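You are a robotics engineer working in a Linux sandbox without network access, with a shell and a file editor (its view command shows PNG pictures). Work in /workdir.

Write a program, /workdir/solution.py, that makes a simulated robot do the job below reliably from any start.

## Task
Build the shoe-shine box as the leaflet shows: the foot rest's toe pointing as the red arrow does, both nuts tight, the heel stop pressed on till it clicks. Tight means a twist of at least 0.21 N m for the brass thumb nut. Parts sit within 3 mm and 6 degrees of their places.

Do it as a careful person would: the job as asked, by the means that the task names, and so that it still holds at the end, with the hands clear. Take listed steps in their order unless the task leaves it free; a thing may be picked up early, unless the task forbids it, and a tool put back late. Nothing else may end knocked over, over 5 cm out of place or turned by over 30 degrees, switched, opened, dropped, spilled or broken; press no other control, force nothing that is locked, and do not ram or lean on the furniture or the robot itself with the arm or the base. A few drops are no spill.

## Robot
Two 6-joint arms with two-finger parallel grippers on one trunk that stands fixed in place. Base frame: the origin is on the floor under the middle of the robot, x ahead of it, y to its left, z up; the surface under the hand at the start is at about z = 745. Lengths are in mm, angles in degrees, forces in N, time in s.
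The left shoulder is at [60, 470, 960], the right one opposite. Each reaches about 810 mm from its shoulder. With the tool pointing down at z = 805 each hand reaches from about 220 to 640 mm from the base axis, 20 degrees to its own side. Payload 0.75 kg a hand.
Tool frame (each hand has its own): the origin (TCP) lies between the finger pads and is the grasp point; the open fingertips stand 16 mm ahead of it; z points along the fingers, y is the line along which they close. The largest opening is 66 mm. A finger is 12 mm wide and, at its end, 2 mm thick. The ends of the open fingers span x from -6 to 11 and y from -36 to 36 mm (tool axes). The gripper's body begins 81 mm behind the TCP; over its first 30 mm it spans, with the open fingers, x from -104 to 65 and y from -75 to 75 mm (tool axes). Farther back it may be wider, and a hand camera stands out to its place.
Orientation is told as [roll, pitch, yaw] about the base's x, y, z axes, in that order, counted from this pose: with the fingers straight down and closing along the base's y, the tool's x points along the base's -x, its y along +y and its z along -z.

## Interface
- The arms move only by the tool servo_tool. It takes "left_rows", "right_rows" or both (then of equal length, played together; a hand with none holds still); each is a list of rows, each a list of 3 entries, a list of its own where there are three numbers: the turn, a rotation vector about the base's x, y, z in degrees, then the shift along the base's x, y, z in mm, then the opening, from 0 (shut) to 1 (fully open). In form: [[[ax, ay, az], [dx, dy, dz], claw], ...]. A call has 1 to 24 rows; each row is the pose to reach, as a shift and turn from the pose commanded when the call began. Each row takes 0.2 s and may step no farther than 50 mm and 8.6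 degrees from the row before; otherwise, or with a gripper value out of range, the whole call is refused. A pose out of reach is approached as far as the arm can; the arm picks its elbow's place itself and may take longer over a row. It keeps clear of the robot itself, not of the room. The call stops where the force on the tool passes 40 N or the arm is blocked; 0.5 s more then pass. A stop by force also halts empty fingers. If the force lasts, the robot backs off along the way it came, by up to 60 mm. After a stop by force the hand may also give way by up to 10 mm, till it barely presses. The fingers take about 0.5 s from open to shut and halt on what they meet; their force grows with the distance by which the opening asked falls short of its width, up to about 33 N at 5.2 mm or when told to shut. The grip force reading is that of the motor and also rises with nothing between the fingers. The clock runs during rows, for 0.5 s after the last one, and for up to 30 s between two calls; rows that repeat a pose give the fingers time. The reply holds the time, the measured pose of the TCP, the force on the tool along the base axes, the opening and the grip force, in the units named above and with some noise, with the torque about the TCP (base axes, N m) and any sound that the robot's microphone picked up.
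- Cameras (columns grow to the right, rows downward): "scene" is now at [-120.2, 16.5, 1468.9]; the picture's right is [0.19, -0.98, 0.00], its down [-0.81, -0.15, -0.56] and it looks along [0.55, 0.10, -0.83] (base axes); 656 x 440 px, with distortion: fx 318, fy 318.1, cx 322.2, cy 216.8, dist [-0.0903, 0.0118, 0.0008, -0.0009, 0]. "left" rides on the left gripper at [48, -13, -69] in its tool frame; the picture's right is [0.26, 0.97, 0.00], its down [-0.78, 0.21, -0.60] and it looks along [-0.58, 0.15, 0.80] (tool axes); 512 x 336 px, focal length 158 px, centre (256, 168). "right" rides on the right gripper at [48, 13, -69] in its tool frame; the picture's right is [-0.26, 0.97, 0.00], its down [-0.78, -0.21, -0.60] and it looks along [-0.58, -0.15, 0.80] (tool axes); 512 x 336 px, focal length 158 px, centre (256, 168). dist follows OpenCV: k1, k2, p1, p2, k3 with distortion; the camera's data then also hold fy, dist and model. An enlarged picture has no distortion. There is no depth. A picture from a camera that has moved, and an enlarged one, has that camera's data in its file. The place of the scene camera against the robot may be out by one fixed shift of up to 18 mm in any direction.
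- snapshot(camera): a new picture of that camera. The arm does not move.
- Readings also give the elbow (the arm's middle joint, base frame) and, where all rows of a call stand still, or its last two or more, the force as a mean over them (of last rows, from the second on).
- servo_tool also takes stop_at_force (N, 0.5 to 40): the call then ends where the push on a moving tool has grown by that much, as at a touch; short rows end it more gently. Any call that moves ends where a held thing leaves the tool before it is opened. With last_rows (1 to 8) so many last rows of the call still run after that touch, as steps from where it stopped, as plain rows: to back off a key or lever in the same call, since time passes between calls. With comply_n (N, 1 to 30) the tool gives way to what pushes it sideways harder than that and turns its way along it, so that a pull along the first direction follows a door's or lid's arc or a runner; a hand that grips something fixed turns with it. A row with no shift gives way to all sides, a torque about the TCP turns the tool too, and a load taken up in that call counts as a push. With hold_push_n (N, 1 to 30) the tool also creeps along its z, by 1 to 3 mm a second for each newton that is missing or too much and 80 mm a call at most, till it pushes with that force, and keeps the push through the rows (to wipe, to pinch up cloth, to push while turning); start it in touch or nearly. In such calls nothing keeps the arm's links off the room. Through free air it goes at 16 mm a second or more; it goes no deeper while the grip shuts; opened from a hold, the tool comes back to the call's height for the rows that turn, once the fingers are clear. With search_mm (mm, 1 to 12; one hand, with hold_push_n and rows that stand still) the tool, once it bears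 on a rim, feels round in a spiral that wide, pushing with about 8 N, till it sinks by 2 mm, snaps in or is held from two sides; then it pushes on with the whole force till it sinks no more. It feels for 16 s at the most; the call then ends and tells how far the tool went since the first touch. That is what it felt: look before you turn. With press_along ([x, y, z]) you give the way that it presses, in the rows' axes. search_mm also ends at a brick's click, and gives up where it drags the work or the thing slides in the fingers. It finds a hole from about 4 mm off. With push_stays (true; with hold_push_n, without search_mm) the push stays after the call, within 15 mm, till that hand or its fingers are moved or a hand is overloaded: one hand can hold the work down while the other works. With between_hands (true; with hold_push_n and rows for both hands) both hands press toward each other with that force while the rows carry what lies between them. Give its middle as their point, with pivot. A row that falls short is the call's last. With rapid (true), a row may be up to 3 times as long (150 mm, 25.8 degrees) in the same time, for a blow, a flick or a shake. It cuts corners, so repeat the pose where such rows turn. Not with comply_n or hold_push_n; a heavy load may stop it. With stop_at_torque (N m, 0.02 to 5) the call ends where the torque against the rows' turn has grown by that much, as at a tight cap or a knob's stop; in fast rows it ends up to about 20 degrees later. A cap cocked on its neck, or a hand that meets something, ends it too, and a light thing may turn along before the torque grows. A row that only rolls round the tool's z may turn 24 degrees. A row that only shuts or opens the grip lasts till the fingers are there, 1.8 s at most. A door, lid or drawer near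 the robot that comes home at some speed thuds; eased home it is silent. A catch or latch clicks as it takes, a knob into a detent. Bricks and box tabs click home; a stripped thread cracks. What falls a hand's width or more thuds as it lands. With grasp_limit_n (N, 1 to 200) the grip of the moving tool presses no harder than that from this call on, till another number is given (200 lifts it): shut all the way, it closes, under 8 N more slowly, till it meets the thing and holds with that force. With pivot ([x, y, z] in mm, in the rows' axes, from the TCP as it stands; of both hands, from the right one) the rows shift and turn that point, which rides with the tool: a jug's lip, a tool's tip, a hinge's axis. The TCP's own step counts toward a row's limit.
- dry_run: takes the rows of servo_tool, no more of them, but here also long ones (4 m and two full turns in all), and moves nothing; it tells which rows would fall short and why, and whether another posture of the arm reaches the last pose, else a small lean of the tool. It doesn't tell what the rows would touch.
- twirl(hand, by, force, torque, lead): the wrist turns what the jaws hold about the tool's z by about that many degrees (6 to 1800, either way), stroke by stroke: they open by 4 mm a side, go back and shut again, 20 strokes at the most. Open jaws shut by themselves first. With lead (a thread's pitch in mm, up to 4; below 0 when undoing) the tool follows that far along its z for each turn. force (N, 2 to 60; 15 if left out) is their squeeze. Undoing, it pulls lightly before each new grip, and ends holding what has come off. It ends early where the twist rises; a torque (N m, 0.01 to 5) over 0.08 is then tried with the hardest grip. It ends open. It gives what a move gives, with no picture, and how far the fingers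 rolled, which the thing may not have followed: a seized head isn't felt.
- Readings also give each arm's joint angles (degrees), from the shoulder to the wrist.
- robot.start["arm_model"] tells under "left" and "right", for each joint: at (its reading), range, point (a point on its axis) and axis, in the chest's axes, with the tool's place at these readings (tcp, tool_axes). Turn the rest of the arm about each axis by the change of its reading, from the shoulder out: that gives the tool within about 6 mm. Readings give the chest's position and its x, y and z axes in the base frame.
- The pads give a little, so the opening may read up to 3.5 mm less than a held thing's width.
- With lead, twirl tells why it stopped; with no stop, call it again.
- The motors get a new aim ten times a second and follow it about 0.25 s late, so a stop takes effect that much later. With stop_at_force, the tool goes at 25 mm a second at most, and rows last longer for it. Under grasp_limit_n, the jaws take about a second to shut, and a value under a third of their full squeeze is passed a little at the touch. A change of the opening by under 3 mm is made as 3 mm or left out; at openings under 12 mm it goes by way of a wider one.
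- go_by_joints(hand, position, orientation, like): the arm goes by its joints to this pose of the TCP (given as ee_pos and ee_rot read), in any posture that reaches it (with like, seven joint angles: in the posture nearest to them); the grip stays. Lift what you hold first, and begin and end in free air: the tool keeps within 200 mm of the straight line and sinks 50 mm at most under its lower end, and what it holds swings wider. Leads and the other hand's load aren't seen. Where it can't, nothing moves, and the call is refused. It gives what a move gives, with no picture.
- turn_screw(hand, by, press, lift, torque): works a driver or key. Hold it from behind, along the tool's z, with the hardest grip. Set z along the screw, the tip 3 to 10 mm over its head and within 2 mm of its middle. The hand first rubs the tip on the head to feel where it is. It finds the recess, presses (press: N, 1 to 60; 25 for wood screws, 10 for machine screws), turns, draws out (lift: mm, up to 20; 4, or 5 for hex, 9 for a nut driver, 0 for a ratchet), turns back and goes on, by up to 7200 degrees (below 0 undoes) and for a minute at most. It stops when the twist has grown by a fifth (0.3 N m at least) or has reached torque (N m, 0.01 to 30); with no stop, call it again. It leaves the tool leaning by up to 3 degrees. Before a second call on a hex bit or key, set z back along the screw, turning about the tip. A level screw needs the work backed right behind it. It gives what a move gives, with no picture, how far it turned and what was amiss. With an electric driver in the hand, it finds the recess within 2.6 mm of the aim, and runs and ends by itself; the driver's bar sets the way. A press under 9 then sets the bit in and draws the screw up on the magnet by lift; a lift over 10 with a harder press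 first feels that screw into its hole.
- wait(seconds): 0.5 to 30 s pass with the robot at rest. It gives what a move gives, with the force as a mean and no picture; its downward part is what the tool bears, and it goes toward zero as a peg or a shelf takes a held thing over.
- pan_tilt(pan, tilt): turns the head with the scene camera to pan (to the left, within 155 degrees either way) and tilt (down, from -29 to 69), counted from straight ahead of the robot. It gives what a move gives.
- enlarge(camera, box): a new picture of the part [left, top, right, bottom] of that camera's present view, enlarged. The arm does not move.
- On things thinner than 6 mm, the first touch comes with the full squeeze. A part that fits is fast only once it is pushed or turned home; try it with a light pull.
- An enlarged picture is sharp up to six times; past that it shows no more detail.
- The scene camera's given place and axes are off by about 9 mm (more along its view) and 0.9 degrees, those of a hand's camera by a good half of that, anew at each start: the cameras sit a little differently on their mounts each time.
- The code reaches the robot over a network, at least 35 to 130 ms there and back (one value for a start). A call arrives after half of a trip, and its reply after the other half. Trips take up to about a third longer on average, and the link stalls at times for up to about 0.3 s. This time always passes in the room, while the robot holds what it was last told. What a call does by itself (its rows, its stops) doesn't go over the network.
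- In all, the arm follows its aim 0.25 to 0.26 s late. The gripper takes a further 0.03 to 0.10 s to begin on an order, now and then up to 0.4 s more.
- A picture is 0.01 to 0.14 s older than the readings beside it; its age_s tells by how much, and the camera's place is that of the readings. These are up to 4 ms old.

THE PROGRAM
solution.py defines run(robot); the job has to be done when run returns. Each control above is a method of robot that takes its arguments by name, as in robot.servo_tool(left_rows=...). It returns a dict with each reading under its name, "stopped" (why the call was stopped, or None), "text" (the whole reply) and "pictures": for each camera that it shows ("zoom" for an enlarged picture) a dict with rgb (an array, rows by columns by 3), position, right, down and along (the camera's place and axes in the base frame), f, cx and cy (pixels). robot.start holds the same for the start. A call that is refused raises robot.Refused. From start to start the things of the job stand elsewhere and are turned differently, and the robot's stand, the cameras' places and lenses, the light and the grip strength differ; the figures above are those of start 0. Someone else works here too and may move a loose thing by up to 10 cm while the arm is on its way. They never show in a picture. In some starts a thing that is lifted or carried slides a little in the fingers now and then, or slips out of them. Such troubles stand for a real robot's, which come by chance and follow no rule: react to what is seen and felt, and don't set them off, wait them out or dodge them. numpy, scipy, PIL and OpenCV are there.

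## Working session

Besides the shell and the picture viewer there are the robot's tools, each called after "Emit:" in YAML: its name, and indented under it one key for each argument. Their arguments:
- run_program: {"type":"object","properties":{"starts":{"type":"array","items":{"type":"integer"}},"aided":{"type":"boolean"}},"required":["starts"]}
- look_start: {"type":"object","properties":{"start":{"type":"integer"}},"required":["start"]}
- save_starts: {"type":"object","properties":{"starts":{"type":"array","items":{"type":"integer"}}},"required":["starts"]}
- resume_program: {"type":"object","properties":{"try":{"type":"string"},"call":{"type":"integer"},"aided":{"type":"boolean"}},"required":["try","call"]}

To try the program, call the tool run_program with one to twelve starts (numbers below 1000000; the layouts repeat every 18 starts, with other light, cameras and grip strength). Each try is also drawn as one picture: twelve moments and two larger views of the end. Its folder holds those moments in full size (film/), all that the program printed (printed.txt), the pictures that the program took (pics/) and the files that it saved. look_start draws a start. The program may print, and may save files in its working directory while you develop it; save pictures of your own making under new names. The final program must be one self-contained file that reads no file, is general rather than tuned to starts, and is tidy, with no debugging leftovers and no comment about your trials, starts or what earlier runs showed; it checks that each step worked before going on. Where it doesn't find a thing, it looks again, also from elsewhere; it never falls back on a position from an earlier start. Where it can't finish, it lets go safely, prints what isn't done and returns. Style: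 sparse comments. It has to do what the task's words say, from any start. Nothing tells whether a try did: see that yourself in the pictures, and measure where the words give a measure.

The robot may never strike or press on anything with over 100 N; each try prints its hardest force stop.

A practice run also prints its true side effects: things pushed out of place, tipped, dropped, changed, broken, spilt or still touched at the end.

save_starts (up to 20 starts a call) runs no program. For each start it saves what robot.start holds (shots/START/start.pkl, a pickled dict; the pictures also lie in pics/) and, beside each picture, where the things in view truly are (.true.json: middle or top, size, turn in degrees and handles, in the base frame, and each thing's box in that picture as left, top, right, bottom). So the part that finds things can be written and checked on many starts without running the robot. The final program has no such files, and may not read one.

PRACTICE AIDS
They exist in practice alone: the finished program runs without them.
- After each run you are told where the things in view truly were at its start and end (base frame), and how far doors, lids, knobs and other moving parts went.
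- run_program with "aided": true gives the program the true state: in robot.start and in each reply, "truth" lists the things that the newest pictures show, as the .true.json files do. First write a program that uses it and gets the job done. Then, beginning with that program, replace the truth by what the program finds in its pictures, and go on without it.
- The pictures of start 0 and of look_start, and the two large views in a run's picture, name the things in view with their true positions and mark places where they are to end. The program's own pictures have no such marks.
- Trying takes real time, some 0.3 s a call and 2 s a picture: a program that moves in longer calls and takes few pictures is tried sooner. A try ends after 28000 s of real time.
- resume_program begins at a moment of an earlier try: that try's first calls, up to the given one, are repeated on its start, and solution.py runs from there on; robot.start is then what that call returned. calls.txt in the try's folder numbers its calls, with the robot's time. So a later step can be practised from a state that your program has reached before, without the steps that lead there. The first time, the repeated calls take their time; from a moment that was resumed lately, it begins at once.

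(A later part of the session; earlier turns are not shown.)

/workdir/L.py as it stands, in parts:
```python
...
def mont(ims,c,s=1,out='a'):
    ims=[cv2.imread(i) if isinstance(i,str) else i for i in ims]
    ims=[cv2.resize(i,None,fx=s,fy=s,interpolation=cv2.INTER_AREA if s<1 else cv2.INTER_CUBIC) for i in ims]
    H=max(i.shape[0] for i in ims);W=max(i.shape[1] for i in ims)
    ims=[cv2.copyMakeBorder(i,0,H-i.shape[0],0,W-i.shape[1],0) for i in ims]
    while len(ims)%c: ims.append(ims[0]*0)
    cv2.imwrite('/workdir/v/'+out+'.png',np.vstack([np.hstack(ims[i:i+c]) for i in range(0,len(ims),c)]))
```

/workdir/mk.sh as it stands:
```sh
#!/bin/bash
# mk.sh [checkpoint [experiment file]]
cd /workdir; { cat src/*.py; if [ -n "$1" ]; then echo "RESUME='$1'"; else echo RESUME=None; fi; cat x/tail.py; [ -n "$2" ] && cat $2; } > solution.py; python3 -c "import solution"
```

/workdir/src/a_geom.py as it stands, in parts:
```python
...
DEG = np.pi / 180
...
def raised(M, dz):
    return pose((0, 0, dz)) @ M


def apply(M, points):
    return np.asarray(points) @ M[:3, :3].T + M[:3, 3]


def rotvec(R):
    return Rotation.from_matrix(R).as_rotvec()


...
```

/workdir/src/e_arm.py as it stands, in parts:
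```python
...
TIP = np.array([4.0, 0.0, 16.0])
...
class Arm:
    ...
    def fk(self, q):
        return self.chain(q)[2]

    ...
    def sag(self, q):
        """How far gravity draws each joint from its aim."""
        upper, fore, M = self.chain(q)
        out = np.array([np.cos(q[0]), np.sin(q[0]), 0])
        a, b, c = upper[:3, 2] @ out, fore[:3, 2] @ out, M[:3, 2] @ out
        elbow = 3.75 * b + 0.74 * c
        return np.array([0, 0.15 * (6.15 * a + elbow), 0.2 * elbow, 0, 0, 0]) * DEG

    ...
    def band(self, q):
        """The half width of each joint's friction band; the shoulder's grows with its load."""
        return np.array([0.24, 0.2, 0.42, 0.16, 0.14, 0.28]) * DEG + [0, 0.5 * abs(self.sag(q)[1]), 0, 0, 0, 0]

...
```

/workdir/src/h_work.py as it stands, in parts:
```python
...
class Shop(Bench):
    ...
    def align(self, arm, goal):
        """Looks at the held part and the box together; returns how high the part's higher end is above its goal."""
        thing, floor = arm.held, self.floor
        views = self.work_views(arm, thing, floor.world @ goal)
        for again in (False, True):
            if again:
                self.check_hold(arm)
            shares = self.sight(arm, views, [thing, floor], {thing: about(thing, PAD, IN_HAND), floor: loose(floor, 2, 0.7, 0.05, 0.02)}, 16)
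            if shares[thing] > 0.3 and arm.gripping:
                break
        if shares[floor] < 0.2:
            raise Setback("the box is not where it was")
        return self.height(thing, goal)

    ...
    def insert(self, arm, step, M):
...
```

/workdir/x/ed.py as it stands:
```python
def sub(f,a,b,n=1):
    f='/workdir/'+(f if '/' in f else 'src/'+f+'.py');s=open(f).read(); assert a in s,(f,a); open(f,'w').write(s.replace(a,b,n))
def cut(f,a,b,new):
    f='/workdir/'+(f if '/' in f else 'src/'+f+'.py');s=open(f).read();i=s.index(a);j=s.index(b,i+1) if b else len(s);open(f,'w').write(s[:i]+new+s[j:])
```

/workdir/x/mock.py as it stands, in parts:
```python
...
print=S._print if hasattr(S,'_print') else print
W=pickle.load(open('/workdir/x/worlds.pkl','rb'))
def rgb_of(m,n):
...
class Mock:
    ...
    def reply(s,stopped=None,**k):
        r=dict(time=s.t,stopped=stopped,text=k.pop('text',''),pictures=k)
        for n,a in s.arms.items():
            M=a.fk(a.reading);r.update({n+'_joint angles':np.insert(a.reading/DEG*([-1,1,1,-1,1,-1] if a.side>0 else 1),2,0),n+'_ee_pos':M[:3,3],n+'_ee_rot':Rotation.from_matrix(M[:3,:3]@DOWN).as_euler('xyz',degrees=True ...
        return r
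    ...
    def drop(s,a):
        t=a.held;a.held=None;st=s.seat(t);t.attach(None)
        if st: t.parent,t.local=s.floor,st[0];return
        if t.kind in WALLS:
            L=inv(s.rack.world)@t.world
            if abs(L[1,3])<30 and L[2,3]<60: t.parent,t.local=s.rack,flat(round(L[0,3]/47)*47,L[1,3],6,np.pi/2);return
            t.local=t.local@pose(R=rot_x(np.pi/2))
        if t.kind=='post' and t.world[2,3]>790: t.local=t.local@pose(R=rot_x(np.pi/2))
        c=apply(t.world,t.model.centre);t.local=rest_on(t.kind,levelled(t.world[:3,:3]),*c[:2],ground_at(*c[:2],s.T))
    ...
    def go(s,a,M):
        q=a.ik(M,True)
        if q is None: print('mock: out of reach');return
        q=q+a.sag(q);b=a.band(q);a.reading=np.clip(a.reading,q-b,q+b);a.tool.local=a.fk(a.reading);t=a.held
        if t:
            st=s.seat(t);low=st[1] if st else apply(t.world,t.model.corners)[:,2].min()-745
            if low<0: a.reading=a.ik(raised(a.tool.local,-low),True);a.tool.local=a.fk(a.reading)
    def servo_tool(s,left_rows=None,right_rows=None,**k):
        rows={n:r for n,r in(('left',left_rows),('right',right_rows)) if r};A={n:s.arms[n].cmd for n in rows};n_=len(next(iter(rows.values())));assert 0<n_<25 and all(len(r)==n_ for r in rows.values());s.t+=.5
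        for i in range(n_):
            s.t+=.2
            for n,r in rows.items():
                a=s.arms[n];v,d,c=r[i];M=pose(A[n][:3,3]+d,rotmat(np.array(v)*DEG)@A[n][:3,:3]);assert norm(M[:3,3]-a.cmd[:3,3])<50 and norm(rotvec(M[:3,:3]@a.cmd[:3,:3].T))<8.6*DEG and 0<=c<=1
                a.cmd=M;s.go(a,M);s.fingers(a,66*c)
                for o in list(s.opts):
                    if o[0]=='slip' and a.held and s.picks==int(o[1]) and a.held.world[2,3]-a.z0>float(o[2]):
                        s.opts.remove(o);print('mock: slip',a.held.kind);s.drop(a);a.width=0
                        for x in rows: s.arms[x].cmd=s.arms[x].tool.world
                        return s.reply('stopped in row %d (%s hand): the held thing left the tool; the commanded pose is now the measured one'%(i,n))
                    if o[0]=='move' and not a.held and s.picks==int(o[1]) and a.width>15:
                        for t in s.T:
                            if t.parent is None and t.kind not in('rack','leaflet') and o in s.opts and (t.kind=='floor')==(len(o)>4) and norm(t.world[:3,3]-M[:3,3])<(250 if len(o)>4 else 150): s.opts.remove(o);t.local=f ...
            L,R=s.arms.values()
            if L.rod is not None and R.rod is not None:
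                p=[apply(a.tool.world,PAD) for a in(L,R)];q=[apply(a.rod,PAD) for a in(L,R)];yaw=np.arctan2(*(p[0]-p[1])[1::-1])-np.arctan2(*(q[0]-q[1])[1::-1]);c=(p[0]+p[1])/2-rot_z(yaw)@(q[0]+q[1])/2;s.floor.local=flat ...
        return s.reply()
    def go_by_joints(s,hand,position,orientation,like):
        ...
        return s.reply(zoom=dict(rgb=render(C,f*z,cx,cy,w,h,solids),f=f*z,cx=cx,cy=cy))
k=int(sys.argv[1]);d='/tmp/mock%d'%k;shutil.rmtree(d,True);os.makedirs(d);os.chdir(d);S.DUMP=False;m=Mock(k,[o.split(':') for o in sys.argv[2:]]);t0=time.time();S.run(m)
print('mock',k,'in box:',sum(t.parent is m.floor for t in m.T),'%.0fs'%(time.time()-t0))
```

```bash
cd /workdir; grep -h -A1 "fit#.*floo:0.[012].*| T.* floo" runs/020_start*/log.txt | cut -c1-330 | head -24
```

```text
 665   fit#432 floo:0.29/131 divi:0.45/282 side:0.36/314 side:0.62/400 end :0.30/32 brid:0.60/746 rail:0.76/625 post:0.43/113 post:0.34/226 post:0.50/173 pill:0.63/407 pill:0.78/457 nut:0.43/323 nut:0.37/102 | T[-0.2 -0.1 1.0 0.3 -0.2 -0.1] pill[0.1 -0.1 -0.7 0.1 0.3 -0.0] floo[0.1 -0.0 0.0 0.0 0.0 -0.0]
 665     off [1.2 0.1 7.9 0.3 -0.4 0.2]
--
 736    fit#469 floo:0.24/121 divi:0.40/214 side:0.24/281 side:0.62/336 end :0.30/57 brid:0.42/395 foot:0.77/893 rail:0.75/269 rail:0.79/349 post:0.33/37 post:0.31/93 post:0.39/156 post:0.32/32 pill:0.53/50 pill:0.53/79 nut:0.48/122 nut:0.29/180 | T[0.2 0.6 1.2 0.5 0.1 0.0] foot[-0.2 0.2 -0.2 -0.6 -0.1 -0.1] floo[0.1 0.0 0.0 0.0
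 736      PLACED foot rest [1.7 -0.2 1.7 -0.7 0.4 -0.1] 0.77
--
 767     fit#490 floo:0.29/58 divi:0.17/152 side:0.27/119 side:0.63/74 brid:0.43/508 foot:0.35/940 rail:0.73/570 post:0.31/100 post:0.27/98 pill:0.34/58 nut:0.52/189 heel:0.44/372 | T[-2.8 1.8 5.1 1.3 0.4 0.2] heel[-2.1 -0.5 1.7 1.9 5.4 4.2] floo[-1.0 0.4 0.0 0.0 -0.0 0.0]
 767       PLACED heel stop [0.9 1.0 1.5 2.8 5.3 4.2] 0.44
--
 567    fit#357 floo:0.29/65 divi:0.38/184 side:0.28/169 side:0.58/244 brid:0.83/129 rail:0.76/96 post:0.18/63 | T[0.0 -0.0 0.2 -0.0 -0.0 -0.0] floo[-0.2 -0.1 0.0 0.0 -0.0 0.0] brid[-0.6 -0.1 -0.4 0.4 0.0 -0.0]
 567    -> True
--
 735   fit#472 floo:0.29/141 divi:0.25/124 side:0.20/174 side:0.48/127 end :0.34/43 brid:0.53/414 foot:0.71/939 rail:0.48/217 rail:0.67/314 post:0.29/172 post:0.18/127 pill:0.58/174 pill:0.59/69 nut:0.06/150 nut:0.04/112 | T[-0.4 0.4 0.8 0.7 0.1 0.4] foot[0.0 -0.1 -0.1 0.1 -0.4 -0.2] floo[-0.2 -0.0 0.0 -0.0 0.0 0.0]
 735     off [-2.3 -2.1 6.7 0.8 -0.2 0.1]
--
 749    fit#481 floo:0.29/154 divi:0.23/174 side:0.22/255 side:0.46/271 end :0.30/59 brid:0.44/450 foot:0.74/825 rail:0.69/348 rail:0.73/475 post:0.33/238 post:0.44/38 post:0.30/62 post:0.21/122 pill:0.57/90 pill:0.41/35 nut:0.07/202 nut:0.05/112 | T[-0.6 1.0 0.6 0.7 0.1 0.4] foot[-0.0 -0.0 0.3 0.0 0.2 0.0] floo[0.0 0.0 0.0 0.0 
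 749      PLACED foot rest [-0.7 0.7 1.0 0.4 -0.5 0.1] 0.74
--
 579    fit#365 floo:0.29/218 divi:0.33/327 side:0.24/409 side:0.47/239 end :0.04/37 end :0.41/42 brid:0.43/681 rail:0.45/514 post:0.30/236 post:0.22/58 post:0.51/162 nut:0.18/174 | T[3.3 1.8 -3.4 0.5 0.7 -0.7] nut[0.6 0.6 -2.8 0.9 -3.2 0.0] floo[5.4 6.6 0.0 -0.0 0.0 3.2]
 579      off [9.2 6.2 -10.1 -0.3 -2.1 -62.8]
--
 583    fit#368 floo:0.06/248 divi:0.26/343 side:0.26/321 side:0.45/300 end :0.00/42 brid:0.49/767 rail:0.27/554 post:0.26/147 post:0.17/104 post:0.06/77 post:0.31/208 nut:0.28/308 | T[0.5 0.3 2.0 -0.3 -0.2 -1.1] nut[2.2 1.0 1.8 1.0 -1.1 0.1] floo[0.9 -1.1 0.0 0.0 -0.0 -1.2]
 583      off [5.1 9.0 -7.0 -3.0 -2.0 -150.5]
--
```

```bash
cd /workdir; cat > /tmp/p.py <<'E'
import sys; sys.path.insert(0,'/workdir/x')
from ed import *
sub('h_work','''        if shares[floor] < 0.2:
''','''        if max(shares[t] for t in shares if t is not thing) < 0.3:
''')
sub('x/mock.py',"n+'_wrist_torque':[0,0,0]","n+'_wrist_torque':[0,0,getattr(a,'tw',0)]")
sub('x/mock.py',"if st: t.parent,t.local=s.floor,st[0];return","a.tw=0\n        if st: t.parent,t.local=s.floor,raised(st[0],max(getattr(t,'h',6.5),0) if t.kind=='nut' else 2.4*(t.kind=='heel stop'));return")
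sub('x/mock.py',"""            if low<0: a.reading""","""            if st and t.kind=='nut':
                t.h=getattr(t,'h',6.5)-max(a.reading[5]-q0,0)/2/np.pi;a.tw=max(-t.h,0)*360*.005;low-=max(t.h,0)
            if st and t.kind=='heel stop': low-=2.4
            if low<0: a.reading""")
sub('x/mock.py',"q=q+a.sag(q);b=a.band(q);","q=q+a.sag(q);b=a.band(q);q0=a.reading[5];")
sub('x/mock.py',"norm(rotvec(M[:3,:3]@a.cmd[:3,:3].T))<8.6*DEG","(norm(rv:=rotvec(M[:3,:3]@a.cmd[:3,:3].T))<8.6*DEG or norm(rv)<24*DEG and norm(np.cross(rv,M[:3,2]))<.01)")
sub('x/mock.py',"""                for o in list(s.opts):""","""                if getattr(a,'tw',0)>k.get('stop_at_torque',9): a.cmd=a.fk(a.reading-a.sag(a.reading));return s.reply('stopped in row 1: the torque grew by the amount asked')
                for t in s.T:
                    if t.kind=='heel stop' and t.parent is s.floor and a.width<3 and t.local[2,3]>181 and norm((p:=apply(inv(t.world)@a.tool.world,TIP))[:2])<12 and p[2]<8: t.local=raised(t.local,-2.4);text='heard: click'
                for o in list(s.opts):""")
sub('x/mock.py',"s.t+=.5\n","s.t+=.5;text=''\n")
sub('x/mock.py',"745,yaw)\n        return s.reply()","745,yaw)\n        return s.reply(text=text)")
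sub('x/mock.py',"for x in rows: s.arms[x].cmd=s.arms[x].tool.world","for x in rows: b=s.arms[x];b.cmd=b.fk(b.reading-b.sag(b.reading))")
sub('x/mock.py',"d='/tmp/mock%d'%k","d='/tmp/mock%d'%k+os.environ.get('TAG','')")
E
python3 /tmp/p.py; ./mk.sh; export OMP_NUM_THREADS=1 OPENBLAS_NUM_THREADS=1; (timeout 560 python3 x/mock.py 8 > /tmp/m8.txt 2>&1 &) ; timeout 560 python3 x/mock.py 0 slip:9:10 move:2:40:-50 > /tmp/m0.txt 2>&1; sleep 3; cat /tmp/m8.txt /tmp/m0.txt; tail -n 3 /tmp/mock8/log.txt /tmp/mock0/log.txt | cut -c1-200
```

```text
The box is built.
placed 18 of 18
mock 8 in box: 18 518s
mock: moved post
mock: slip end wall
Setback: stopped in row 3 (left hand): the held thing left the tool; the commanded pose is now the measured one
The box is built.
placed 18 of 18
mock 0 in box: 18 519s
==> /tmp/mock8/log.txt <==
 886  park R t1072 c470
 887  PRINT The box is built.
 887  END t1076 c470

==> /tmp/mock0/log.txt <==
 884  park R t1056 c466
 885  PRINT The box is built.
 885  END t1061 c466
```

```bash
cd /workdir; pkill -f mock.py; rm -rf runs/01[1-8]_*/pics runs/01[1-8]_*/dump; ./mk.sh
```

```text
(no output)
```

Emit:
run_program:
  starts: [134,109,119,121]

```text
start 134: the program ran to its end; ended at 2512 s after 1229 calls; force stops 0; side effects: none; picture: runs/027_start134/film.png
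truly, at the start (base frame, mm): shine box floor middle [474.0, 61.0, 817.0], turned 155.0 degrees; grooved corner post middle [394.0, 430.0, 800.0], turned 159.0 degrees; grooved corner post middle [799.0, 473.0, 800.0], turned -156.0 degrees; grooved corner post middle [683.0, 144.0, 800.0], turned -59.0 degrees; grooved corner post middle [577.0, 249.0, 800.0], turned 103.0 degrees; notched side wall middle [513.0, 416.0, 778.0], turned -92.0 degrees; tall end wall middle [607.0, 413.0, 792.0], turned -92.0 degrees; notched side wall middle [560.0, 414.0, 778.0], turned -92.0 degrees; tall end wall middle [654.0, 411.0, 792.0], turned -92.0 degrees; eared divider middle [466.0, 418.0, 778.0], turned -92.0 degrees; cross rail middle [714.0, -310.0, 752.0], turned -101.0 degrees; turned pillar middle [495.0, -450.0, 767.0], turned -175.0 degrees; cross rail middle [712.0, -403.0, 752.0], turned 97.0 degrees; turned pillar middle [368.0, -192.0, 767.0], turned -163.0 degrees; long bridge bar middle [620.0, -120.0, 757.0], turned 0.0 degrees; sole-shaped foot rest middle [685.0, -209.0, 756.0], turned 11.0 degrees
truly, at the end (base frame, mm): shine box floor middle [291.0, -111.0, 817.0], turned 89.0 degrees; grooved corner post middle [223.0, -222.0, 807.0], turned -180.0 degrees; grooved corner post middle [355.0, -223.0, 807.0], turned -92.0 degrees; grooved corner post middle [358.0, 0.0, 807.0], turned -1.0 degrees; grooved corner post middle [226.0, 2.0, 807.0], turned 89.0 degrees; notched side wall middle [217.0, -109.0, 793.0], turned -91.0 degrees; tall end wall middle [292.0, 9.0, 807.0], turned -1.0 degrees; notched side wall middle [365.0, -111.0, 793.0], turned -91.0 degrees; tall end wall middle [290.0, -230.0, 807.0], turned -1.0 degrees; eared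 divider middle [289.0, -111.0, 794.0], turned -1.0 degrees; cross rail middle [293.0, 2.0, 858.0], turned -91.0 degrees; turned pillar middle [495.0, -450.0, 767.0], turned -175.0 degrees; cross rail middle [290.0, -222.0, 858.0], turned 89.0 degrees; turned pillar middle [463.0, -284.0, 767.0], turned -163.0 degrees; long bridge bar middle [291.0, -110.0, 877.0], turned 89.0 degrees; sole-shaped foot rest middle [685.0, -209.0, 756.0], turned 11.0 degrees
Setback: the bridge is not where it was
Setback: the bridge is not where it was
Setback: the box is not where it was
Setback: the box is not where it was
Setback: the box is not where it was
Setback: the box is not where it was
Setback: the box is not where it was
Setback: the box is not where it was
Setback: the box is not where it was
Setback: the box is not where it was
Setback: the box is not where it was
Not done: nut (1), pillar (2), foot rest (1), heel stop (1)
placed 13 of 18

start 109: the program ran to its end; ended at 2148 s after 1087 calls; force stops 0; side effects: none; picture: runs/027_start109/film.png
truly, at the start (base frame, mm): shine box floor middle [529.0, 89.0, 817.0], turned -85.0 degrees; grooved corner post middle [699.0, 567.0, 800.0], turned 2.0 degrees; grooved corner post middle [540.0, 567.0, 800.0], turned -179.0 degrees; grooved corner post middle [322.0, 382.0, 800.0], turned 62.0 degrees; grooved corner post middle [612.0, 253.0, 774.0], turned -43.0 degrees; notched side wall middle [492.0, 400.0, 778.0], turned -90.0 degrees; tall end wall middle [586.0, 400.0, 792.0], turned -90.0 degrees; notched side wall middle [539.0, 400.0, 778.0], turned -90.0 degrees; tall end wall middle [633.0, 400.0, 792.0], turned -90.0 degrees; eared divider middle [445.0, 400.0, 778.0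], turned -90.0 degrees; cross rail middle [488.0, -294.0, 752.0], turned -87.0 degrees; turned pillar middle [326.0, -37.0, 767.0], turned -42.0 degrees; cross rail middle [638.0, -385.0, 752.0], turned -163.0 degrees; turned pillar middle [440.0, -445.0, 767.0], turned 153.0 degrees; long bridge bar middle [495.0, -114.0, 757.0], turned -1.0 degrees; sole-shaped foot rest middle [592.0, -198.0, 756.0], turned 1.0 degrees
truly, at the end (base frame, mm): shine box floor middle [296.0, -112.0, 817.0], turned -92.0 degrees; grooved corner post middle [233.0, 2.0, 807.0], turned 89.0 degrees; grooved corner post middle [365.0, -2.0, 807.0], turned -1.0 degrees; grooved corner post middle [227.0, -222.0, 807.0], turned 179.0 degrees; notched side wall middle [222.0, -110.0, 793.0], turned -92.0 degrees; tall end wall middle [299.0, 8.0, 807.0], turned -2.0 degrees; notched side wall middle [370.0, -114.0, 793.0], turned -92.0 degrees; tall end wall middle [293.0, -231.0, 807.0], turned -1.0 degrees; eared divider middle [297.0, -112.0, 793.0], turned -1.0 degrees; cross rail middle [293.0, -224.0, 858.0], turned -92.0 degrees; turned pillar middle [295.0, -157.0, 901.0], turned 21.0 degrees; cross rail middle [299.0, 0.0, 858.0], turned -92.0 degrees; turned pillar middle [297.0, -67.0, 901.0], turned -149.0 degrees; long bridge bar middle [296.0, -112.0, 877.0], turned 88.0 degrees; sole-shaped foot rest middle [296.0, -114.0, 924.0], turned -92.0 degrees; brass thumb nut middle [293.0, -224.0, 887.0], turned -106.0 degrees
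Setback: the post is not where it was
Setback: the box is not where it was
Setback: the box is not where it was
Setback: the box is not where it was
Setback: the box is not where it was
Setback: the box is not where it was
Setback: the box is not where it was
Setback: the box is not where it was
Setback: the box is not where it was
Setback: the heel stop doesn't click
Not done: heel stop (1)
placed 17 of 18

start 119: the program ran to its end; ended at 2142 s after 1132 calls; force stops 0; side effects: none; picture: runs/027_start119/film.png
truly, at the start (base frame, mm): shine box floor middle [536.0, -41.0, 817.0], turned -89.0 degrees; grooved corner post middle [752.0, 265.0, 800.0], turned -7.0 degrees; grooved corner post middle [394.0, 90.0, 800.0], turned -3.0 degrees; grooved corner post middle [467.0, 164.0, 800.0], turned 141.0 degrees; grooved corner post middle [678.0, 157.0, 800.0], turned 47.0 degrees; notched side wall middle [484.0, 316.0, 778.0], turned -91.0 degrees; tall end wall middle [578.0, 314.0, 792.0], turned -91.0 degrees; notched side wall middle [531.0, 315.0, 778.0], turned -91.0 degrees; tall end wall middle [625.0, 313.0, 792.0], turned -91.0 degrees; eared divider middle [437.0, 317.0, 778.0], turned -91.0 degrees; cross rail middle [444.0, -495.0, 752.0], turned -166.0 degrees; turned pillar middle [409.0, -314.0, 767.0], turned 122.0 degrees; cross rail middle [764.0, -466.0, 752.0], turned 166.0 degrees; turned pillar middle [284.0, -174.0, 767.0], turned -75.0 degrees; long bridge bar middle [555.0, -224.0, 757.0], turned -1.0 degrees; sole-shaped foot rest middle [584.0, -331.0, 756.0], turned -1.0 degrees
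truly, at the end (base frame, mm): shine box floor middle [294.0, -119.0, 817.0], turned -92.0 degrees; grooved corner post middle [224.0, -228.0, 807.0], turned 178.0 degrees; grooved corner post middle [364.0, -9.0, 807.0], turned -1.0 degrees; grooved corner post middle [232.0, -4.0, 807.0], turned 88.0 degrees; grooved corner post middle [356.0, -233.0, 807.0], turned -93.0 degrees; notched side wall middle [220.0, -116.0, 793.0], turned -92.0 degrees; tall end wall middle [298.0, 0.0, 807.0], turned -2.0 degrees; notched side wall middle [368.0, -122.0, 793.0], turned -92.0 degrees; tall end wall middle [289.0, -237.0, 807.0], turned 178.0 degrees; eared divider middle [294.0, -119.0, 793.0], turned -2.0 degrees; cross rail middle [290.0, -230.0, 858.0], turned -92.0 degrees; turned pillar middle [291.0, -163.0, 901.0], turned 152.0 degrees; cross rail middle [298.0, -6.0, 858.0], turned 88.0 degrees; turned pillar middle [296.0, -73.0, 901.0], turned -45.0 degrees; long bridge bar middle [294.0, -118.0, 877.0], turned 88.0 degrees; sole-shaped foot rest middle [294.0, -121.0, 924.0], turned -93.0 degrees
Setback: no rail can be taken
Setback: no rail can be taken
Setback: no rail can be taken
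Setback: no rail can be taken
Setback: stopped in row 7 (right hand): the held thing left the tool; the commanded pose is now the measured one
Setback: the box is not where it was
Setback: the box is not where it was
Setback: the box is not where it was
Setback: the box is not where it was
Setback: the box is not where it was
Setback: the box is not where it was
Setback: the box is not where it was
Setback: the box is not where it was
Setback: the box is not where it was
EXC KeyboardInterrupt()
placed 17 of 18

start 121: the program ran to its end; ended at 2079 s after 1035 calls; force stops 0; side effects: none; picture: runs/027_start121/film.png
truly, at the start (base frame, mm): shine box floor middle [394.0, 126.0, 817.0], turned -179.0 degrees; grooved corner post middle [496.0, 457.0, 806.0], turned -101.0 degrees; grooved corner post middle [589.0, 147.0, 800.0], turned 149.0 degrees; grooved corner post middle [569.0, 586.0, 800.0], turned 120.0 degrees; grooved corner post middle [472.0, 266.0, 806.0], turned 93.0 degrees; notched side wall middle [388.0, 373.0, 778.0], turned -95.0 degrees; tall end wall middle [482.0, 364.0, 792.0], turned -95.0 degrees; notched side wall middle [435.0, 368.0, 778.0], turned -95.0 degrees; tall end wall middle [529.0, 360.0, 792.0], turned -95.0 degrees; eared divider middle [341.0, 377.0, 778.0], turned -95.0 degrees; cross rail middle [610.0, -240.0, 752.0], turned -92.0 degrees; turned pillar middle [465.0, -230.0, 767.0], turned -97.0 degrees; cross rail middle [749.0, -352.0, 752.0], turned 114.0 degrees; turned pillar middle [529.0, -304.0, 767.0], turned 88.0 degrees; long bridge bar middle [563.0, -78.0, 757.0], turned 0.0 degrees; sole-shaped foot rest middle [595.0, -162.0, 756.0], turned 0.0 degrees
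truly, at the end (base frame, mm): shine box floor middle [302.0, -107.0, 817.0], turned 90.0 degrees; grooved corner post middle [235.0, -219.0, 807.0], turned -180.0 degrees; grooved corner post middle [367.0, -219.0, 807.0], turned -90.0 degrees; grooved corner post middle [236.0, 5.0, 807.0], turned 88.0 degrees; notched side wall middle [228.0, -107.0, 793.0], turned -90.0 degrees; tall end wall middle [303.0, 12.0, 807.0], turned 0.0 degrees; notched side wall middle [376.0, -108.0, 793.0], turned -90.0 degrees; tall end wall middle [302.0, -226.0, 807.0], turned 180.0 degrees; eared divider middle [303.0, -108.0, 794.0], turned 0.0 degrees; cross rail middle [301.0, -219.0, 858.0], turned -90.0 degrees; turned pillar middle [302.0, -62.0, 901.0], turned -66.0 degrees; cross rail middle [302.0, 5.0, 858.0], turned 90.0 degrees; turned pillar middle [302.0, -152.0, 901.0], turned 119.0 degrees; long bridge bar middle [302.0, -107.0, 877.0], turned -90.0 degrees; sole-shaped foot rest middle [302.0, -104.0, 924.0], turned 90.0 degrees; brass thumb nut middle [302.0, 5.0, 887.0], turned 125.0 degrees
Setback: the box is not where it was
Setback: the box is not where it was
Setback: the box is not where it was
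Setback: the box is not where it was
Setback: the box is not where it was
Setback: the box is not where it was
Setback: the box is not where it was
Setback: the box is not where it was
Setback: the box is not where it was
Not done: heel stop (1)
placed 17 of 18
```

```bash
cd /workdir; grep -v "fit#" runs/027_start121/log.txt | sed -n '/insert R heel/,$p' | cut -c1-190 | head -40; grep "fit#" runs/027_start121/log.txt | sed -n '$p' | cut -c1-330
```

```text
 926  insert R heel stop (-77.0 0.0 180.0 y0.0 t0.0) t1846 c559
 931     off [0.0 -2.4 3.9 -0.3 0.1 0.6]
 931   thread_in R (-77.0 0.0 180.0 y0.0 t0.0) . t1850 c566
 935      off [0.7 -0.7 -3.8 -0.2 -0.4 -0.2]
 935   let_go R floor(298.3 -108.2 745.1 y89.7 t0.0) t1863 c573
 938   verify R heel stop(297.9 -185.5 929.9 y89.5 t0.2) heel stop (-77.0 0.0 183.0 y0.0 t0.0) t1874 c573
 941      PLACED heel stop [0.6 -0.6 -0.8 0.2 -0.1 0.2] 0.64
 941  CK
 941  press_heel heel stop t1874 c579
 941   reach_to_touch L . . 18 True t1874 c579
 941    park R t1874 c579
 945  PRINT Setback: the box is not where it was
 945  recover t1894 c581
 945   resurvey t1894 c581
 945    park L t1894 c581
 947    park R t1904 c581
 953    search t1904 c583
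 953  CK
 953  press_heel heel stop t1904 c583
 953   reach_to_touch L . . 18 True t1904 c584
 956  PRINT Setback: the box is not where it was
 956  recover t1916 c586
 956   resurvey t1916 c586
 956    park L t1916 c586
 958    park R t1926 c586
 964    search t1926 c587
 964  CK
 964  press_heel heel stop t1926 c587
 964   reach_to_touch L . . 18 True t1926 c588
 967  PRINT Setback: the box is not where it was
 967  recover t1938 c590
 967   resurvey t1938 c590
 967    park L t1938 c590
 969    park R t1948 c590
 975    search t1948 c592
 975  CK
 975  press_heel heel stop t1948 c592
 975   reach_to_touch L . . 18 True t1948 c592
 978  PRINT Setback: the box is not where it was
 978  recover t1959 c594
1033    fit#551 floo:0.13/67 divi:0.31/68 side:0.41/128 side:0.45/189 foot:0.83/279 rail:0.66/41 post:0.13/56 post:0.25/51 | T[-0.8 -0.0 1.4 0.1 0.2 0.0] floo[0.1 0.1 0.0 0.0 -0.0 0.0]
```

View /workdir/runs/027_start121/film.png

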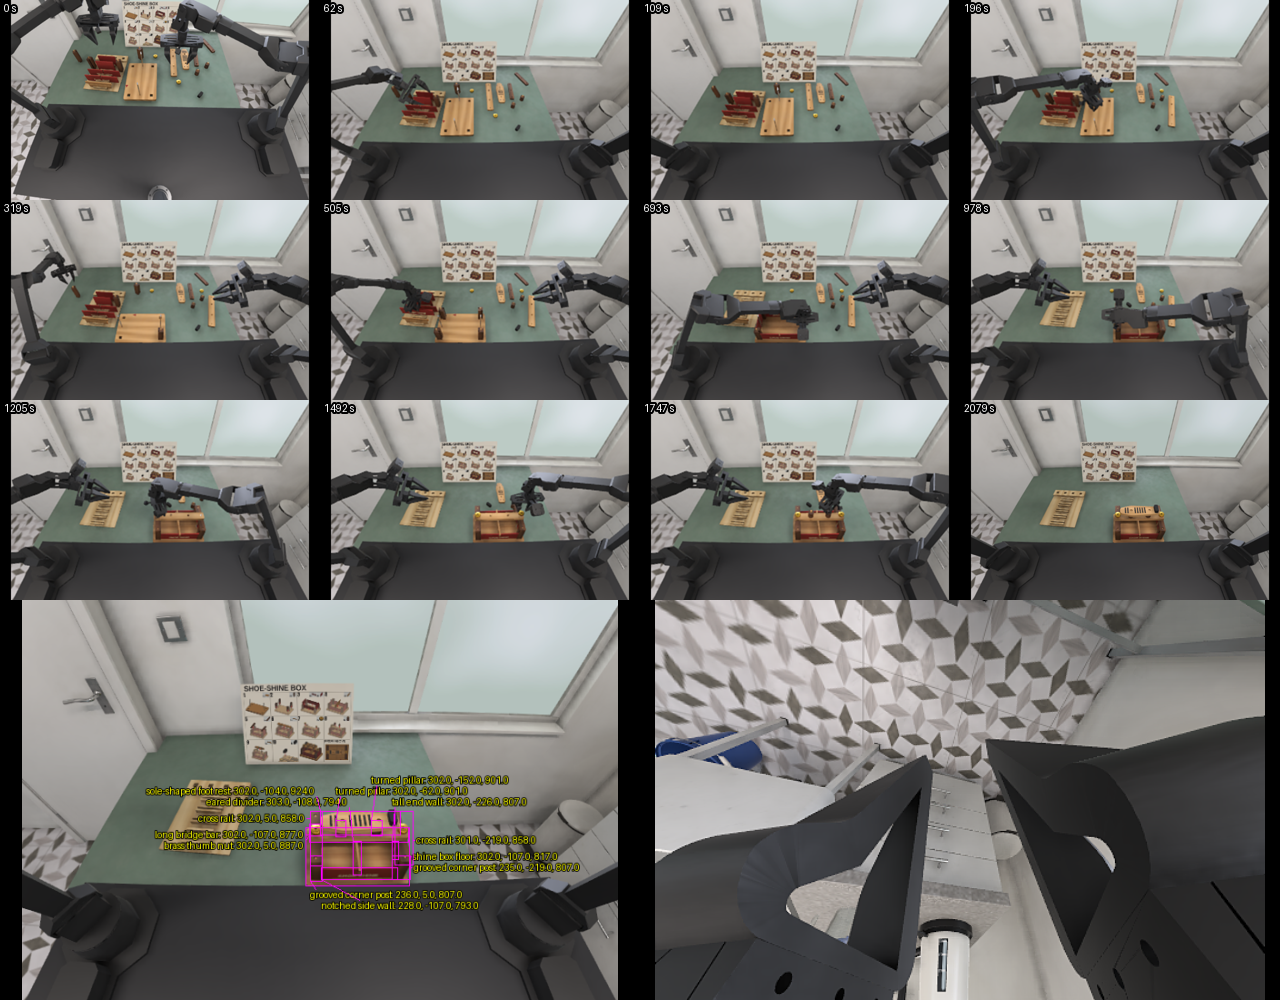

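```bash
cd /workdir; tail -n 75 runs/027_start109/log.txt | cut -c1-230
```

```text
1026    fit#557 floo:0.72/86 divi:0.30/90 side:0.66/279 brid:0.42/266 foot:0.72/236 rail:0.75/152 rail:0.76/152 post:0.77/62 post:0.54/93 nut:0.58/114 nut:0.57/93 heel:0.84/75 | floo[-2.2 -2.4 1.7 -0.2 0.0 -0.0]
1026    fit#558 rack:0.65/264 | rack[1.3 -1.4 0.1 0.0 -0.0 -0.2]
1026    search t2032 c715
1026  CK
1026  press_heel heel stop t2032 c715
1026   reach_to_touch R . . 18 True t2032 c716
1028    fit#559 floo:0.26/66 divi:0.35/71 side:0.42/115 side:0.48/201 foot:0.80/270 rail:0.72/66 rail:0.65/37 post:0.20/73 post:0.35/47 heel:0.41/36 | T[-0.4 0.1 1.1 -0.1 0.4 -0.0] floo[0.1 -0.1 0.0 -0.0 -0.0 0.0]
1028  PRINT Setback: the box is not where it was
1028  recover t2040 c717
1028   resurvey t2040 c717
1028    park L t2040 c717
1028    park R t2040 c717
1035    fit#560 floo:0.73/86 divi:0.31/90 side:0.65/279 brid:0.41/266 foot:0.72/236 rail:0.75/152 rail:0.76/152 post:0.77/62 post:0.55/93 nut:0.57/114 nut:0.57/93 heel:0.83/75 | floo[-2.3 -2.2 1.7 -0.3 0.0 -0.0]
1035    fit#561 rack:0.63/266 | rack[1.2 -0.5 0.2 -0.0 -0.0 -0.5]
1035    search t2046 c719
1035  CK
1035  press_heel heel stop t2046 c719
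1035   reach_to_touch R . . 18 True t2046 c720
1037    fit#562 floo:0.30/66 divi:0.32/72 side:0.43/111 side:0.51/201 foot:0.80/269 rail:0.68/64 rail:0.72/31 post:0.21/67 post:0.31/42 heel:0.43/39 | T[-0.5 -0.0 1.1 -0.1 0.4 -0.0] floo[-0.0 0.1 0.0 -0.0 -0.0 -0.0]
1037  PRINT Setback: the box is not where it was
1037  recover t2055 c722
1037   resurvey t2055 c722
1037    park L t2055 c722
1037    park R t2055 c722
1044    fit#563 floo:0.72/86 divi:0.30/90 side:0.65/278 brid:0.41/267 foot:0.72/236 rail:0.75/152 rail:0.76/152 post:0.77/62 post:0.56/93 nut:0.56/114 nut:0.58/93 heel:0.84/75 | floo[-2.3 -2.3 1.7 -0.2 0.0 0.0]
1044    fit#564 rack:0.63/266 | rack[1.2 -0.5 0.2 0.0 -0.0 -0.4]
1044    search t2061 c723
1044  CK
1044  press_heel heel stop t2061 c723
1044   reach_to_touch R . . 18 True t2061 c724
1046    fit#565 floo:0.22/67 divi:0.37/71 side:0.42/110 side:0.47/202 foot:0.80/268 rail:0.69/64 rail:0.67/36 post:0.18/67 post:0.32/47 heel:0.44/38 | T[-0.6 0.0 1.2 -0.1 0.4 -0.0] floo[-0.1 -0.0 0.0 -0.0 -0.0 0.0]
1046  PRINT Setback: the box is not where it was
1046  recover t2069 c725
1046   resurvey t2069 c725
1046    park L t2069 c725
1046    park R t2069 c725
1053    fit#566 floo:0.73/86 divi:0.30/90 side:0.65/278 brid:0.41/267 foot:0.72/236 rail:0.75/152 rail:0.75/152 post:0.77/62 post:0.56/92 nut:0.57/114 nut:0.57/93 heel:0.84/75 | floo[-2.2 -2.2 1.7 -0.2 0.0 -0.0]
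1053    fit#567 rack:0.64/265 | rack[1.2 -0.4 0.2 0.0 -0.0 -0.3]
1053    search t2075 c727
1053  CK
1053  press_heel heel stop t2075 c727
1053   reach_to_touch R . . 18 True t2075 c728
1055    fit#568 floo:0.39/65 divi:0.38/74 side:0.43/112 side:0.50/203 foot:0.81/280 rail:0.67/66 rail:0.69/32 post:0.18/68 post:0.37/40 heel:0.45/41 | T[-0.5 0.0 1.2 -0.0 0.4 -0.0] floo[0.1 -0.0 0.0 -0.0 -0.0 0.0]
1056      mv miss [ 0.7  -0.49  0.22] [-0.12 -0.16 -0.11] F [0.5 0.3 1.1] w 18.5
1057      mv miss [1.08 1.24 1.99] [ 0.21 -0.26  0.07] F [ 0.4 -0.7  3.5] w 18.2
1058     lean r 8 twist 0.04 F [ 1.8  1.2 12.5] [ 0.3 -0.4  1.1] w 18.5 (39.2 1.5 183.9 y-9.9 t25.4)
1058   reach_to_touch L . . 0 False t2089 c729
1061    fit#569 floo:0.70/56 divi:0.31/89 side:0.31/228 side:0.53/179 foot:0.80/193 rail:0.72/118 post:0.38/51 heel:0.60/78 | T[-0.3 -0.3 2.7 0.2 0.3 -0.0] floo[-0.3 -0.6 0.0 -0.0 0.0 -0.0]
1062      mv miss [0.36 1.41 1.81] [ 0.02 -0.08  0.22] F [ 0.2 -0.9  1.2] w 0.0
1063      mv miss [ 0.51  0.41 -0.12] [-0.08 -0.    0.26] F [-0.7  2.   0.4] w 0.0
1064      mv miss [0.52 0.24 0.72] [-0.28 -0.11  0.4 ] F [ 2.3 -4.2  7.5] w 0.0
1065     lean l 3 twist 0.02 F [ 2.6 -4.4  9.8] [ 1.  -0.2 11.4] w 0.0 (-72.7 0.5 200.4 y-176.9 t10.1)
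1066     lean l 6 twist 0.00 F [-0.7  2.5  7.1] [ 1.1  0.8 12.3] w 0.0 (-75.2 0.3 200.1 y-176.8 t9.7)
1067     lean l 9 twist -0.03 F [ 1.1 -2.5 11. ] [ 1.4  0.3 12.7] w 0.0 (-74.9 0.3 200.0 y-176.8 t9.8)
1068     lean l 12 twist -0.04 F [-0.2  0.4 13.5] [ 0.6  0.5 12.4] w 0.0 (-74.8 0.3 199.8 y-176.9 t9.7)
1069     lean l 15 twist -0.03 F [ 0.1 -0.6 16.4] [ 1.1  1.  11.9] w 0.0 (-74.3 0.5 199.6 y-176.9 t9.8)
1070   SOUND heard: snap
1070     lean l 18 twist -0.05 F [ 4.7 -5.8 21.8] [ 1.2 -0.3 11.9] w 0.0 (-73.4 0.4 198.8 y-176.9 t9.9)
1071     lean l 21 twist -0.02 F [ 1.7 -3.8 22.9] [ 0.5  1.5 12.1] w 0.0 (-73.4 0.3 198.7 y-176.9 t10.0)
1072     lean l 24 twist -0.08 F [-1.  -1.2 22. ] [ 1.4  1.3 12.5] w 0.0 (-73.5 0.2 198.7 y-176.9 t9.9)
1073     lean l 27 twist -0.08 F [ 0.9 -4.5 28.3] [ 2.7  0.9 11.4] w 0.0 (-73.6 0.3 198.6 y-176.9 t9.9)
1074     lean l 30 twist -0.10 F [ 2.6 -8.7 34.2] [ 0.7  1.7 12.6] w 0.0 (-73.7 0.3 198.5 y-176.9 t9.9)
1075     lean l 0 twist -0.02 F [-0.1 -0.8 -1.8] [ 0.8 -0.4 12. ] w 0.0 (-73.8 0.2 199.8 y-176.8 t10.2)
1081   verify R heel stop(302.2 -34.1 928.0 y-92.1 t0.1) heel stop (-77.0 0.0 183.0 y0.0 t0.0) t2128 c731
1084    fit#570 floo:0.65/49 divi:0.50/103 side:0.47/88 side:0.60/117 brid:0.50/290 foot:0.39/314 rail:0.74/188 rail:0.64/137 post:0.14/55 post:0.32/60 post:0.53/207 pill:0.85/49 nut:0.38/189 | T[2.7 0.3 4.4 -0.0 -0.1 0.4]
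1084    fit#571 floo:0.85/72 divi:0.25/67 brid:0.27/343 foot:0.75/316 rail:0.71/205 pill:0.73/49 nut:0.57/219 | T[4.5 -0.6 3.1 -0.1 -0.2 0.0]
1084    fit#572 floo:0.77/182 divi:0.38/227 side:0.41/212 side:0.55/348 brid:0.37/632 foot:0.65/882 rail:0.72/590 rail:0.65/136 post:0.34/217 post:0.35/61 post:0.42/84 post:0.48/207 pill:0.77/115 nut:0.50/409 heel:0.63/402 | T[-0.
1084      PLACED heel stop [0.2 -0.2 -1.8 -0.3 -1.7 -0.7] 0.63
1084    fit#573 heel:0.63/402 | heel[-0.0 0.0 -0.0 0.0 -0.0 -0.0]
1084    fit#574 heel:0.58/423 | heel[0.2 -0.2 -1.3 -0.0 -0.2 -0.0]
1084  PRINT Setback: the heel stop doesn't click
1084  park L t2128 c738
1086  park R t2143 c738
1087  PRINT Not done: heel stop (1)
1087  END t2148 c738
```

```bash
cd /workdir; grep -n "PRINT\|SOUND" runs/027_start134/log.txt | cut -c1-100; awk '$1>=1010 && $1<=1135' runs/027_start134/log.txt | grep -v " roll r\|park\|fit#.*| floo\[\|rack:" | cut -c1-250 | head -70
```

```text
723: 632  PRINT Setback: the bridge is not where it was
743: 648  PRINT Setback: the bridge is not where it was
1064: 935  PRINT Setback: the box is not where it was
1098: 974  PRINT Setback: the box is not where it was
1131:1012  PRINT Setback: the box is not where it was
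1164:1046  PRINT Setback: the box is not where it was
1199:1082  PRINT Setback: the box is not where it was
1234:1118  PRINT Setback: the box is not where it was
1268:1153  PRINT Setback: the box is not where it was
1303:1189  PRINT Setback: the box is not where it was
1337:1224  PRINT Setback: the box is not where it was
1341:1229  PRINT Not done: nut (1), pillar (2), foot rest (1), heel stop (1)
1012    fit#548 divi:0.18/128 side:0.24/217 side:0.34/98 brid:0.49/171 rail:0.62/215 post:0.34/118 post:0.49/181 | T[1.4 0.9 -0.0 -0.1 -0.1 0.1]
1012    fit#549 floo:0.89/76 divi:0.12/156 side:0.06/92 side:0.16/66 brid:0.31/146 rail:0.75/162 post:0.53/59 | T[0.1 1.4 -2.7 0.3 0.1 0.6]
1012    fit#550 floo:0.73/206 divi:0.15/419 side:0.18/321 side:0.26/337 brid:0.31/547 rail:0.68/510 post:0.46/71 post:0.33/119 post:0.51/190 nut:0.49/288 | T[1.5 0.6 -0.4 -0.2 -0.1 0.5] nut[-0.2 0.2 -1.2 0.1 0.0 -0.0] floo[0.0 0.3 0.0 0.0 -0.0 0.0]
1012  PRINT Setback: the box is not where it was
1012  recover t2050 c667
1012   resurvey t2050 c667
1022    fit#553 foot:0.30/228 | foot[-1.0 -1.2 0.1 -0.0 -0.0 0.2]
1022    fit#554 pill:0.62/89 | pill[0.0 -0.1 -0.0 -0.0 0.0 -0.6]
1022    fit#555 pill:0.60/96 | pill[-0.2 0.1 -0.0 -0.0 0.0 0.6]
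1022    search t2074 c672
1024  CK
1024  tighten nut t2085 c674
1029   centre_on R nut 26 t2103 c674
1032    fit#556 divi:0.16/130 side:0.21/218 side:0.36/117 brid:0.62/263 rail:0.69/35 rail:0.60/214 post:0.35/123 post:0.48/180 | T[1.0 0.7 0.1 -0.1 -0.1 0.1]
1032    fit#557 floo:0.87/92 divi:0.12/155 side:0.03/92 side:0.19/66 brid:0.33/265 rail:0.68/181 post:0.44/61 | T[0.6 0.8 -3.2 0.2 0.1 0.5]
1032    fit#558 floo:0.68/287 divi:0.16/420 side:0.16/332 side:0.28/377 brid:0.39/757 rail:0.67/35 rail:0.64/572 post:0.41/76 post:0.36/127 post:0.53/202 nut:0.53/479 | T[1.3 0.1 -0.3 -0.2 0.1 0.5] nut[-0.0 0.5 -0.4 0.0 0.1 -0.0] floo[-0.1 0.1 -0.0 0
1033      mv miss [ 0.28  0.43 -2.4 ] [-0.08  0.06  0.02] F [ 2.9  5.  -1.7] w 38.5
1034      mv miss [ 0.09  0.14 -1.59] [-0.03  0.04  0.02] F [ 3.8  6.4 -1. ] w 38.5
1034    -> 1.83
1034   centre_on R nut t2110 c680
1037    fit#559 divi:0.15/127 side:0.23/220 side:0.35/120 brid:0.64/259 rail:0.71/38 rail:0.61/214 post:0.36/31 post:0.35/133 post:0.44/181 | T[0.9 0.4 0.3 -0.1 -0.1 0.1]
1037    fit#560 floo:0.88/90 divi:0.12/156 side:0.03/92 side:0.19/62 brid:0.33/256 rail:0.69/179 post:0.44/59 | T[0.9 0.9 -3.4 0.2 0.1 0.5]
1037    fit#561 floo:0.71/263 divi:0.16/420 side:0.17/334 side:0.31/378 brid:0.40/747 rail:0.66/39 rail:0.65/559 post:0.39/79 post:0.34/33 post:0.35/133 post:0.47/203 nut:0.53/473 | T[1.1 0.1 -0.4 -0.2 0.0 0.5] nut[-0.1 0.5 0.0 0.0 0.1 -0.0] floo[-0.
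1038      mv miss [ 0.18 -0.18 -0.45] [ 0.02  0.01 -0.23] F [0.9 0.5 0.7] w 38.5
1038    -> 1.83
1040   STOPPED servo_tool stopped in row 22 (right hand): the torque grew by the amount asked; the commanded pose is now the measured one
1043   centre_on R nut t2130 c685
1046    fit#562 divi:0.22/127 side:0.22/219 side:0.32/101 brid:0.48/162 rail:0.62/214 post:0.36/132 post:0.49/179 | T[1.3 0.1 0.0 -0.1 -0.1 0.0]
1046    fit#563 floo:0.89/75 divi:0.11/156 side:0.05/92 side:0.18/66 brid:0.33/149 rail:0.74/161 post:0.56/59 | T[0.7 1.0 -3.2 0.2 0.1 0.6]
1046    fit#564 floo:0.69/210 divi:0.17/412 side:0.17/323 side:0.26/334 end :0.32/32 brid:0.31/533 rail:0.68/504 post:0.49/70 post:0.36/132 post:0.50/186 nut:0.51/299 | T[0.8 0.3 -0.4 -0.3 -0.2 0.4] nut[-0.2 0.1 -0.2 0.2 0.1 0.0] floo[0.1 0.1 0.0 0.0
1046  PRINT Setback: the box is not where it was
1046  recover t2130 c691
1046   resurvey t2130 c691
1050     reset R t2154 c691
1057    fit#567 foot:0.30/228 | foot[-0.5 -1.1 0.1 -0.0 -0.0 0.1]
1057    fit#568 pill:0.61/89 | pill[-0.1 -0.1 -0.0 -0.0 0.0 -0.5]
1057    fit#569 pill:0.60/96 | pill[-0.2 0.1 -0.0 -0.0 0.0 0.6]
1057    search t2154 c696
1059  CK
1059  tighten nut t2165 c698
1064   centre_on R nut 26 t2183 c698
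1067    fit#570 floo:0.47/51 divi:0.15/124 side:0.23/214 side:0.34/113 brid:0.61/259 rail:0.68/41 rail:0.60/212 post:0.34/139 post:0.49/185 | T[0.8 0.0 0.2 -0.1 -0.0 0.1]
1067    fit#571 floo:0.85/91 divi:0.10/155 side:0.07/93 side:0.18/62 brid:0.33/266 rail:0.68/185 post:0.50/59 | T[1.0 3.2 -0.8 0.3 0.0 0.5]
1067    fit#572 floo:0.68/307 divi:0.12/413 side:0.23/329 side:0.29/372 brid:0.38/760 rail:0.64/41 rail:0.64/572 post:0.44/88 post:0.33/140 post:0.52/205 nut:0.55/497 | T[0.4 -0.1 -0.4 -0.2 0.0 0.5] nut[-0.1 0.5 -0.5 -0.0 0.1 0.0] floo[-0.0 0.7 0.0 0
1068      mv miss [ 0.44  0.19 -1.2 ] [ 0.16  0.09 -0.27] F [3.8 6.2 0.3] w 38.9
1069      mv miss [0.12 0.66 0.12] [ 0.34  0.12 -0.13] F [ 1.7  2.5 -1.2] w 38.9
1069    -> 1.16
1069   centre_on R nut t2191 c704
1072    fit#573 floo:0.42/62 divi:0.15/124 side:0.25/209 side:0.40/114 brid:0.64/256 rail:0.73/42 rail:0.61/211 post:0.33/145 post:0.47/186 | T[0.8 -0.4 0.2 -0.1 -0.0 0.1]
1072    fit#574 floo:0.86/93 divi:0.05/156 side:0.07/93 side:0.17/62 brid:0.33/266 rail:0.69/184 post:0.49/59 | T[0.9 3.5 -0.6 0.3 0.0 0.4]
1072    fit#575 floo:0.66/296 divi:0.13/415 side:0.24/326 side:0.26/373 brid:0.38/769 rail:0.68/42 rail:0.64/560 post:0.46/88 post:0.33/145 post:0.51/205 nut:0.55/496 | T[-0.0 -0.3 -0.5 -0.2 0.0 0.6] nut[-0.1 0.5 0.0 -0.0 0.1 0.0] floo[0.1 0.6 0.0 0.
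1073      mv miss [0.29 1.62 0.98] [ 0.19  0.16 -0.11] F [0.2 0.7 1.3] w 38.9
1074      mv miss [ 0.61  0.22 -1.52] [ 0.05  0.07 -0.11] F [ 3.3  5.8 -0.4] w 38.9
1074    -> 1.16
1076   STOPPED servo_tool stopped in row 3 (right hand): the torque grew by the amount asked; the commanded pose is now the measured one
1079   centre_on R nut t2203 c709
1082    fit#576 floo:0.41/53 divi:0.17/124 side:0.23/214 side:0.31/88 brid:0.51/166 rail:0.59/212 post:0.34/143 post:0.52/185 | T[0.9 -0.5 -0.1 -0.1 -0.0 0.1]
1082    fit#577 floo:0.88/79 divi:0.13/159 side:0.09/95 side:0.15/65 brid:0.24/157 rail:0.75/165 post:0.56/61 | T[-0.3 1.0 -2.7 0.1 0.1 0.5]
1082    fit#578 floo:0.64/282 divi:0.16/419 side:0.17/322 side:0.26/337 end :0.41/32 brid:0.32/541 rail:0.67/525 post:0.48/87 post:0.34/143 post:0.55/200 nut:0.51/286 | T[0.3 -0.2 -0.7 -0.1 -0.0 0.5] nut[-0.1 0.2 0.6 0.1 0.0 -0.0] floo[-0.0 -0.4 0.0 
1082  PRINT Setback: the box is not where it was
1082  recover t2203 c713
1082   resurvey t2203 c713
1086     reset R t2225 c713
1093    fit#581 foot:0.30/228 | foot[-0.5 -1.0 0.1 -0.0 -0.0 0.1]
1093    fit#582 pill:0.62/89 | pill[0.0 -0.1 -0.0 -0.0 0.0 -0.8]
1093    fit#583 pill:0.60/96 | pill[-0.1 0.1 -0.0 -0.0 0.0 0.6]
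1093    search t2226 c717
1095  CK
1095  tighten nut t2236 c719
1100   centre_on R nut 26 t2254 c720
```

```bash
cd /workdir; cat L.py | head -30; python3 -c "
import L;L.mont(['runs/027_start134/ov/578_%d.jpg'%k for k in range(3)]+['runs/027_start121/ov/480_2.jpg'],2,1.2)"
```

```text
import pickle,glob,cv2,numpy as np,os
def load(run):
    d='/workdir/runs/'+run
    L=pickle.load(open(d+'/log.pkl','rb'));fs=[f for f in sorted(glob.glob(d+'/pics/*.png'),key=lambda f:int(os.path.basename(f).split('_')[0])) if '/000_' not in f]
    assert len(fs)==len(L),(len(fs),len(L))
    for l,f in zip(L,fs): l['f']=f
    return L
def mont(ims,c,s=1,out='a'):
    ims=[cv2.imread(i) if isinstance(i,str) else i for i in ims]
    ims=[cv2.resize(i,None,fx=s,fy=s,interpolation=cv2.INTER_AREA if s<1 else cv2.INTER_CUBIC) for i in ims]
    H=max(i.shape[0] for i in ims);W=max(i.shape[1] for i in ims)
    ims=[cv2.copyMakeBorder(i,0,H-i.shape[0],0,W-i.shape[1],0) for i in ims]
    while len(ims)%c: ims.append(ims[0]*0)
    cv2.imwrite('/workdir/v/'+out+'.png',np.vstack([np.hstack(ims[i:i+c]) for i in range(0,len(ims),c)]))
```

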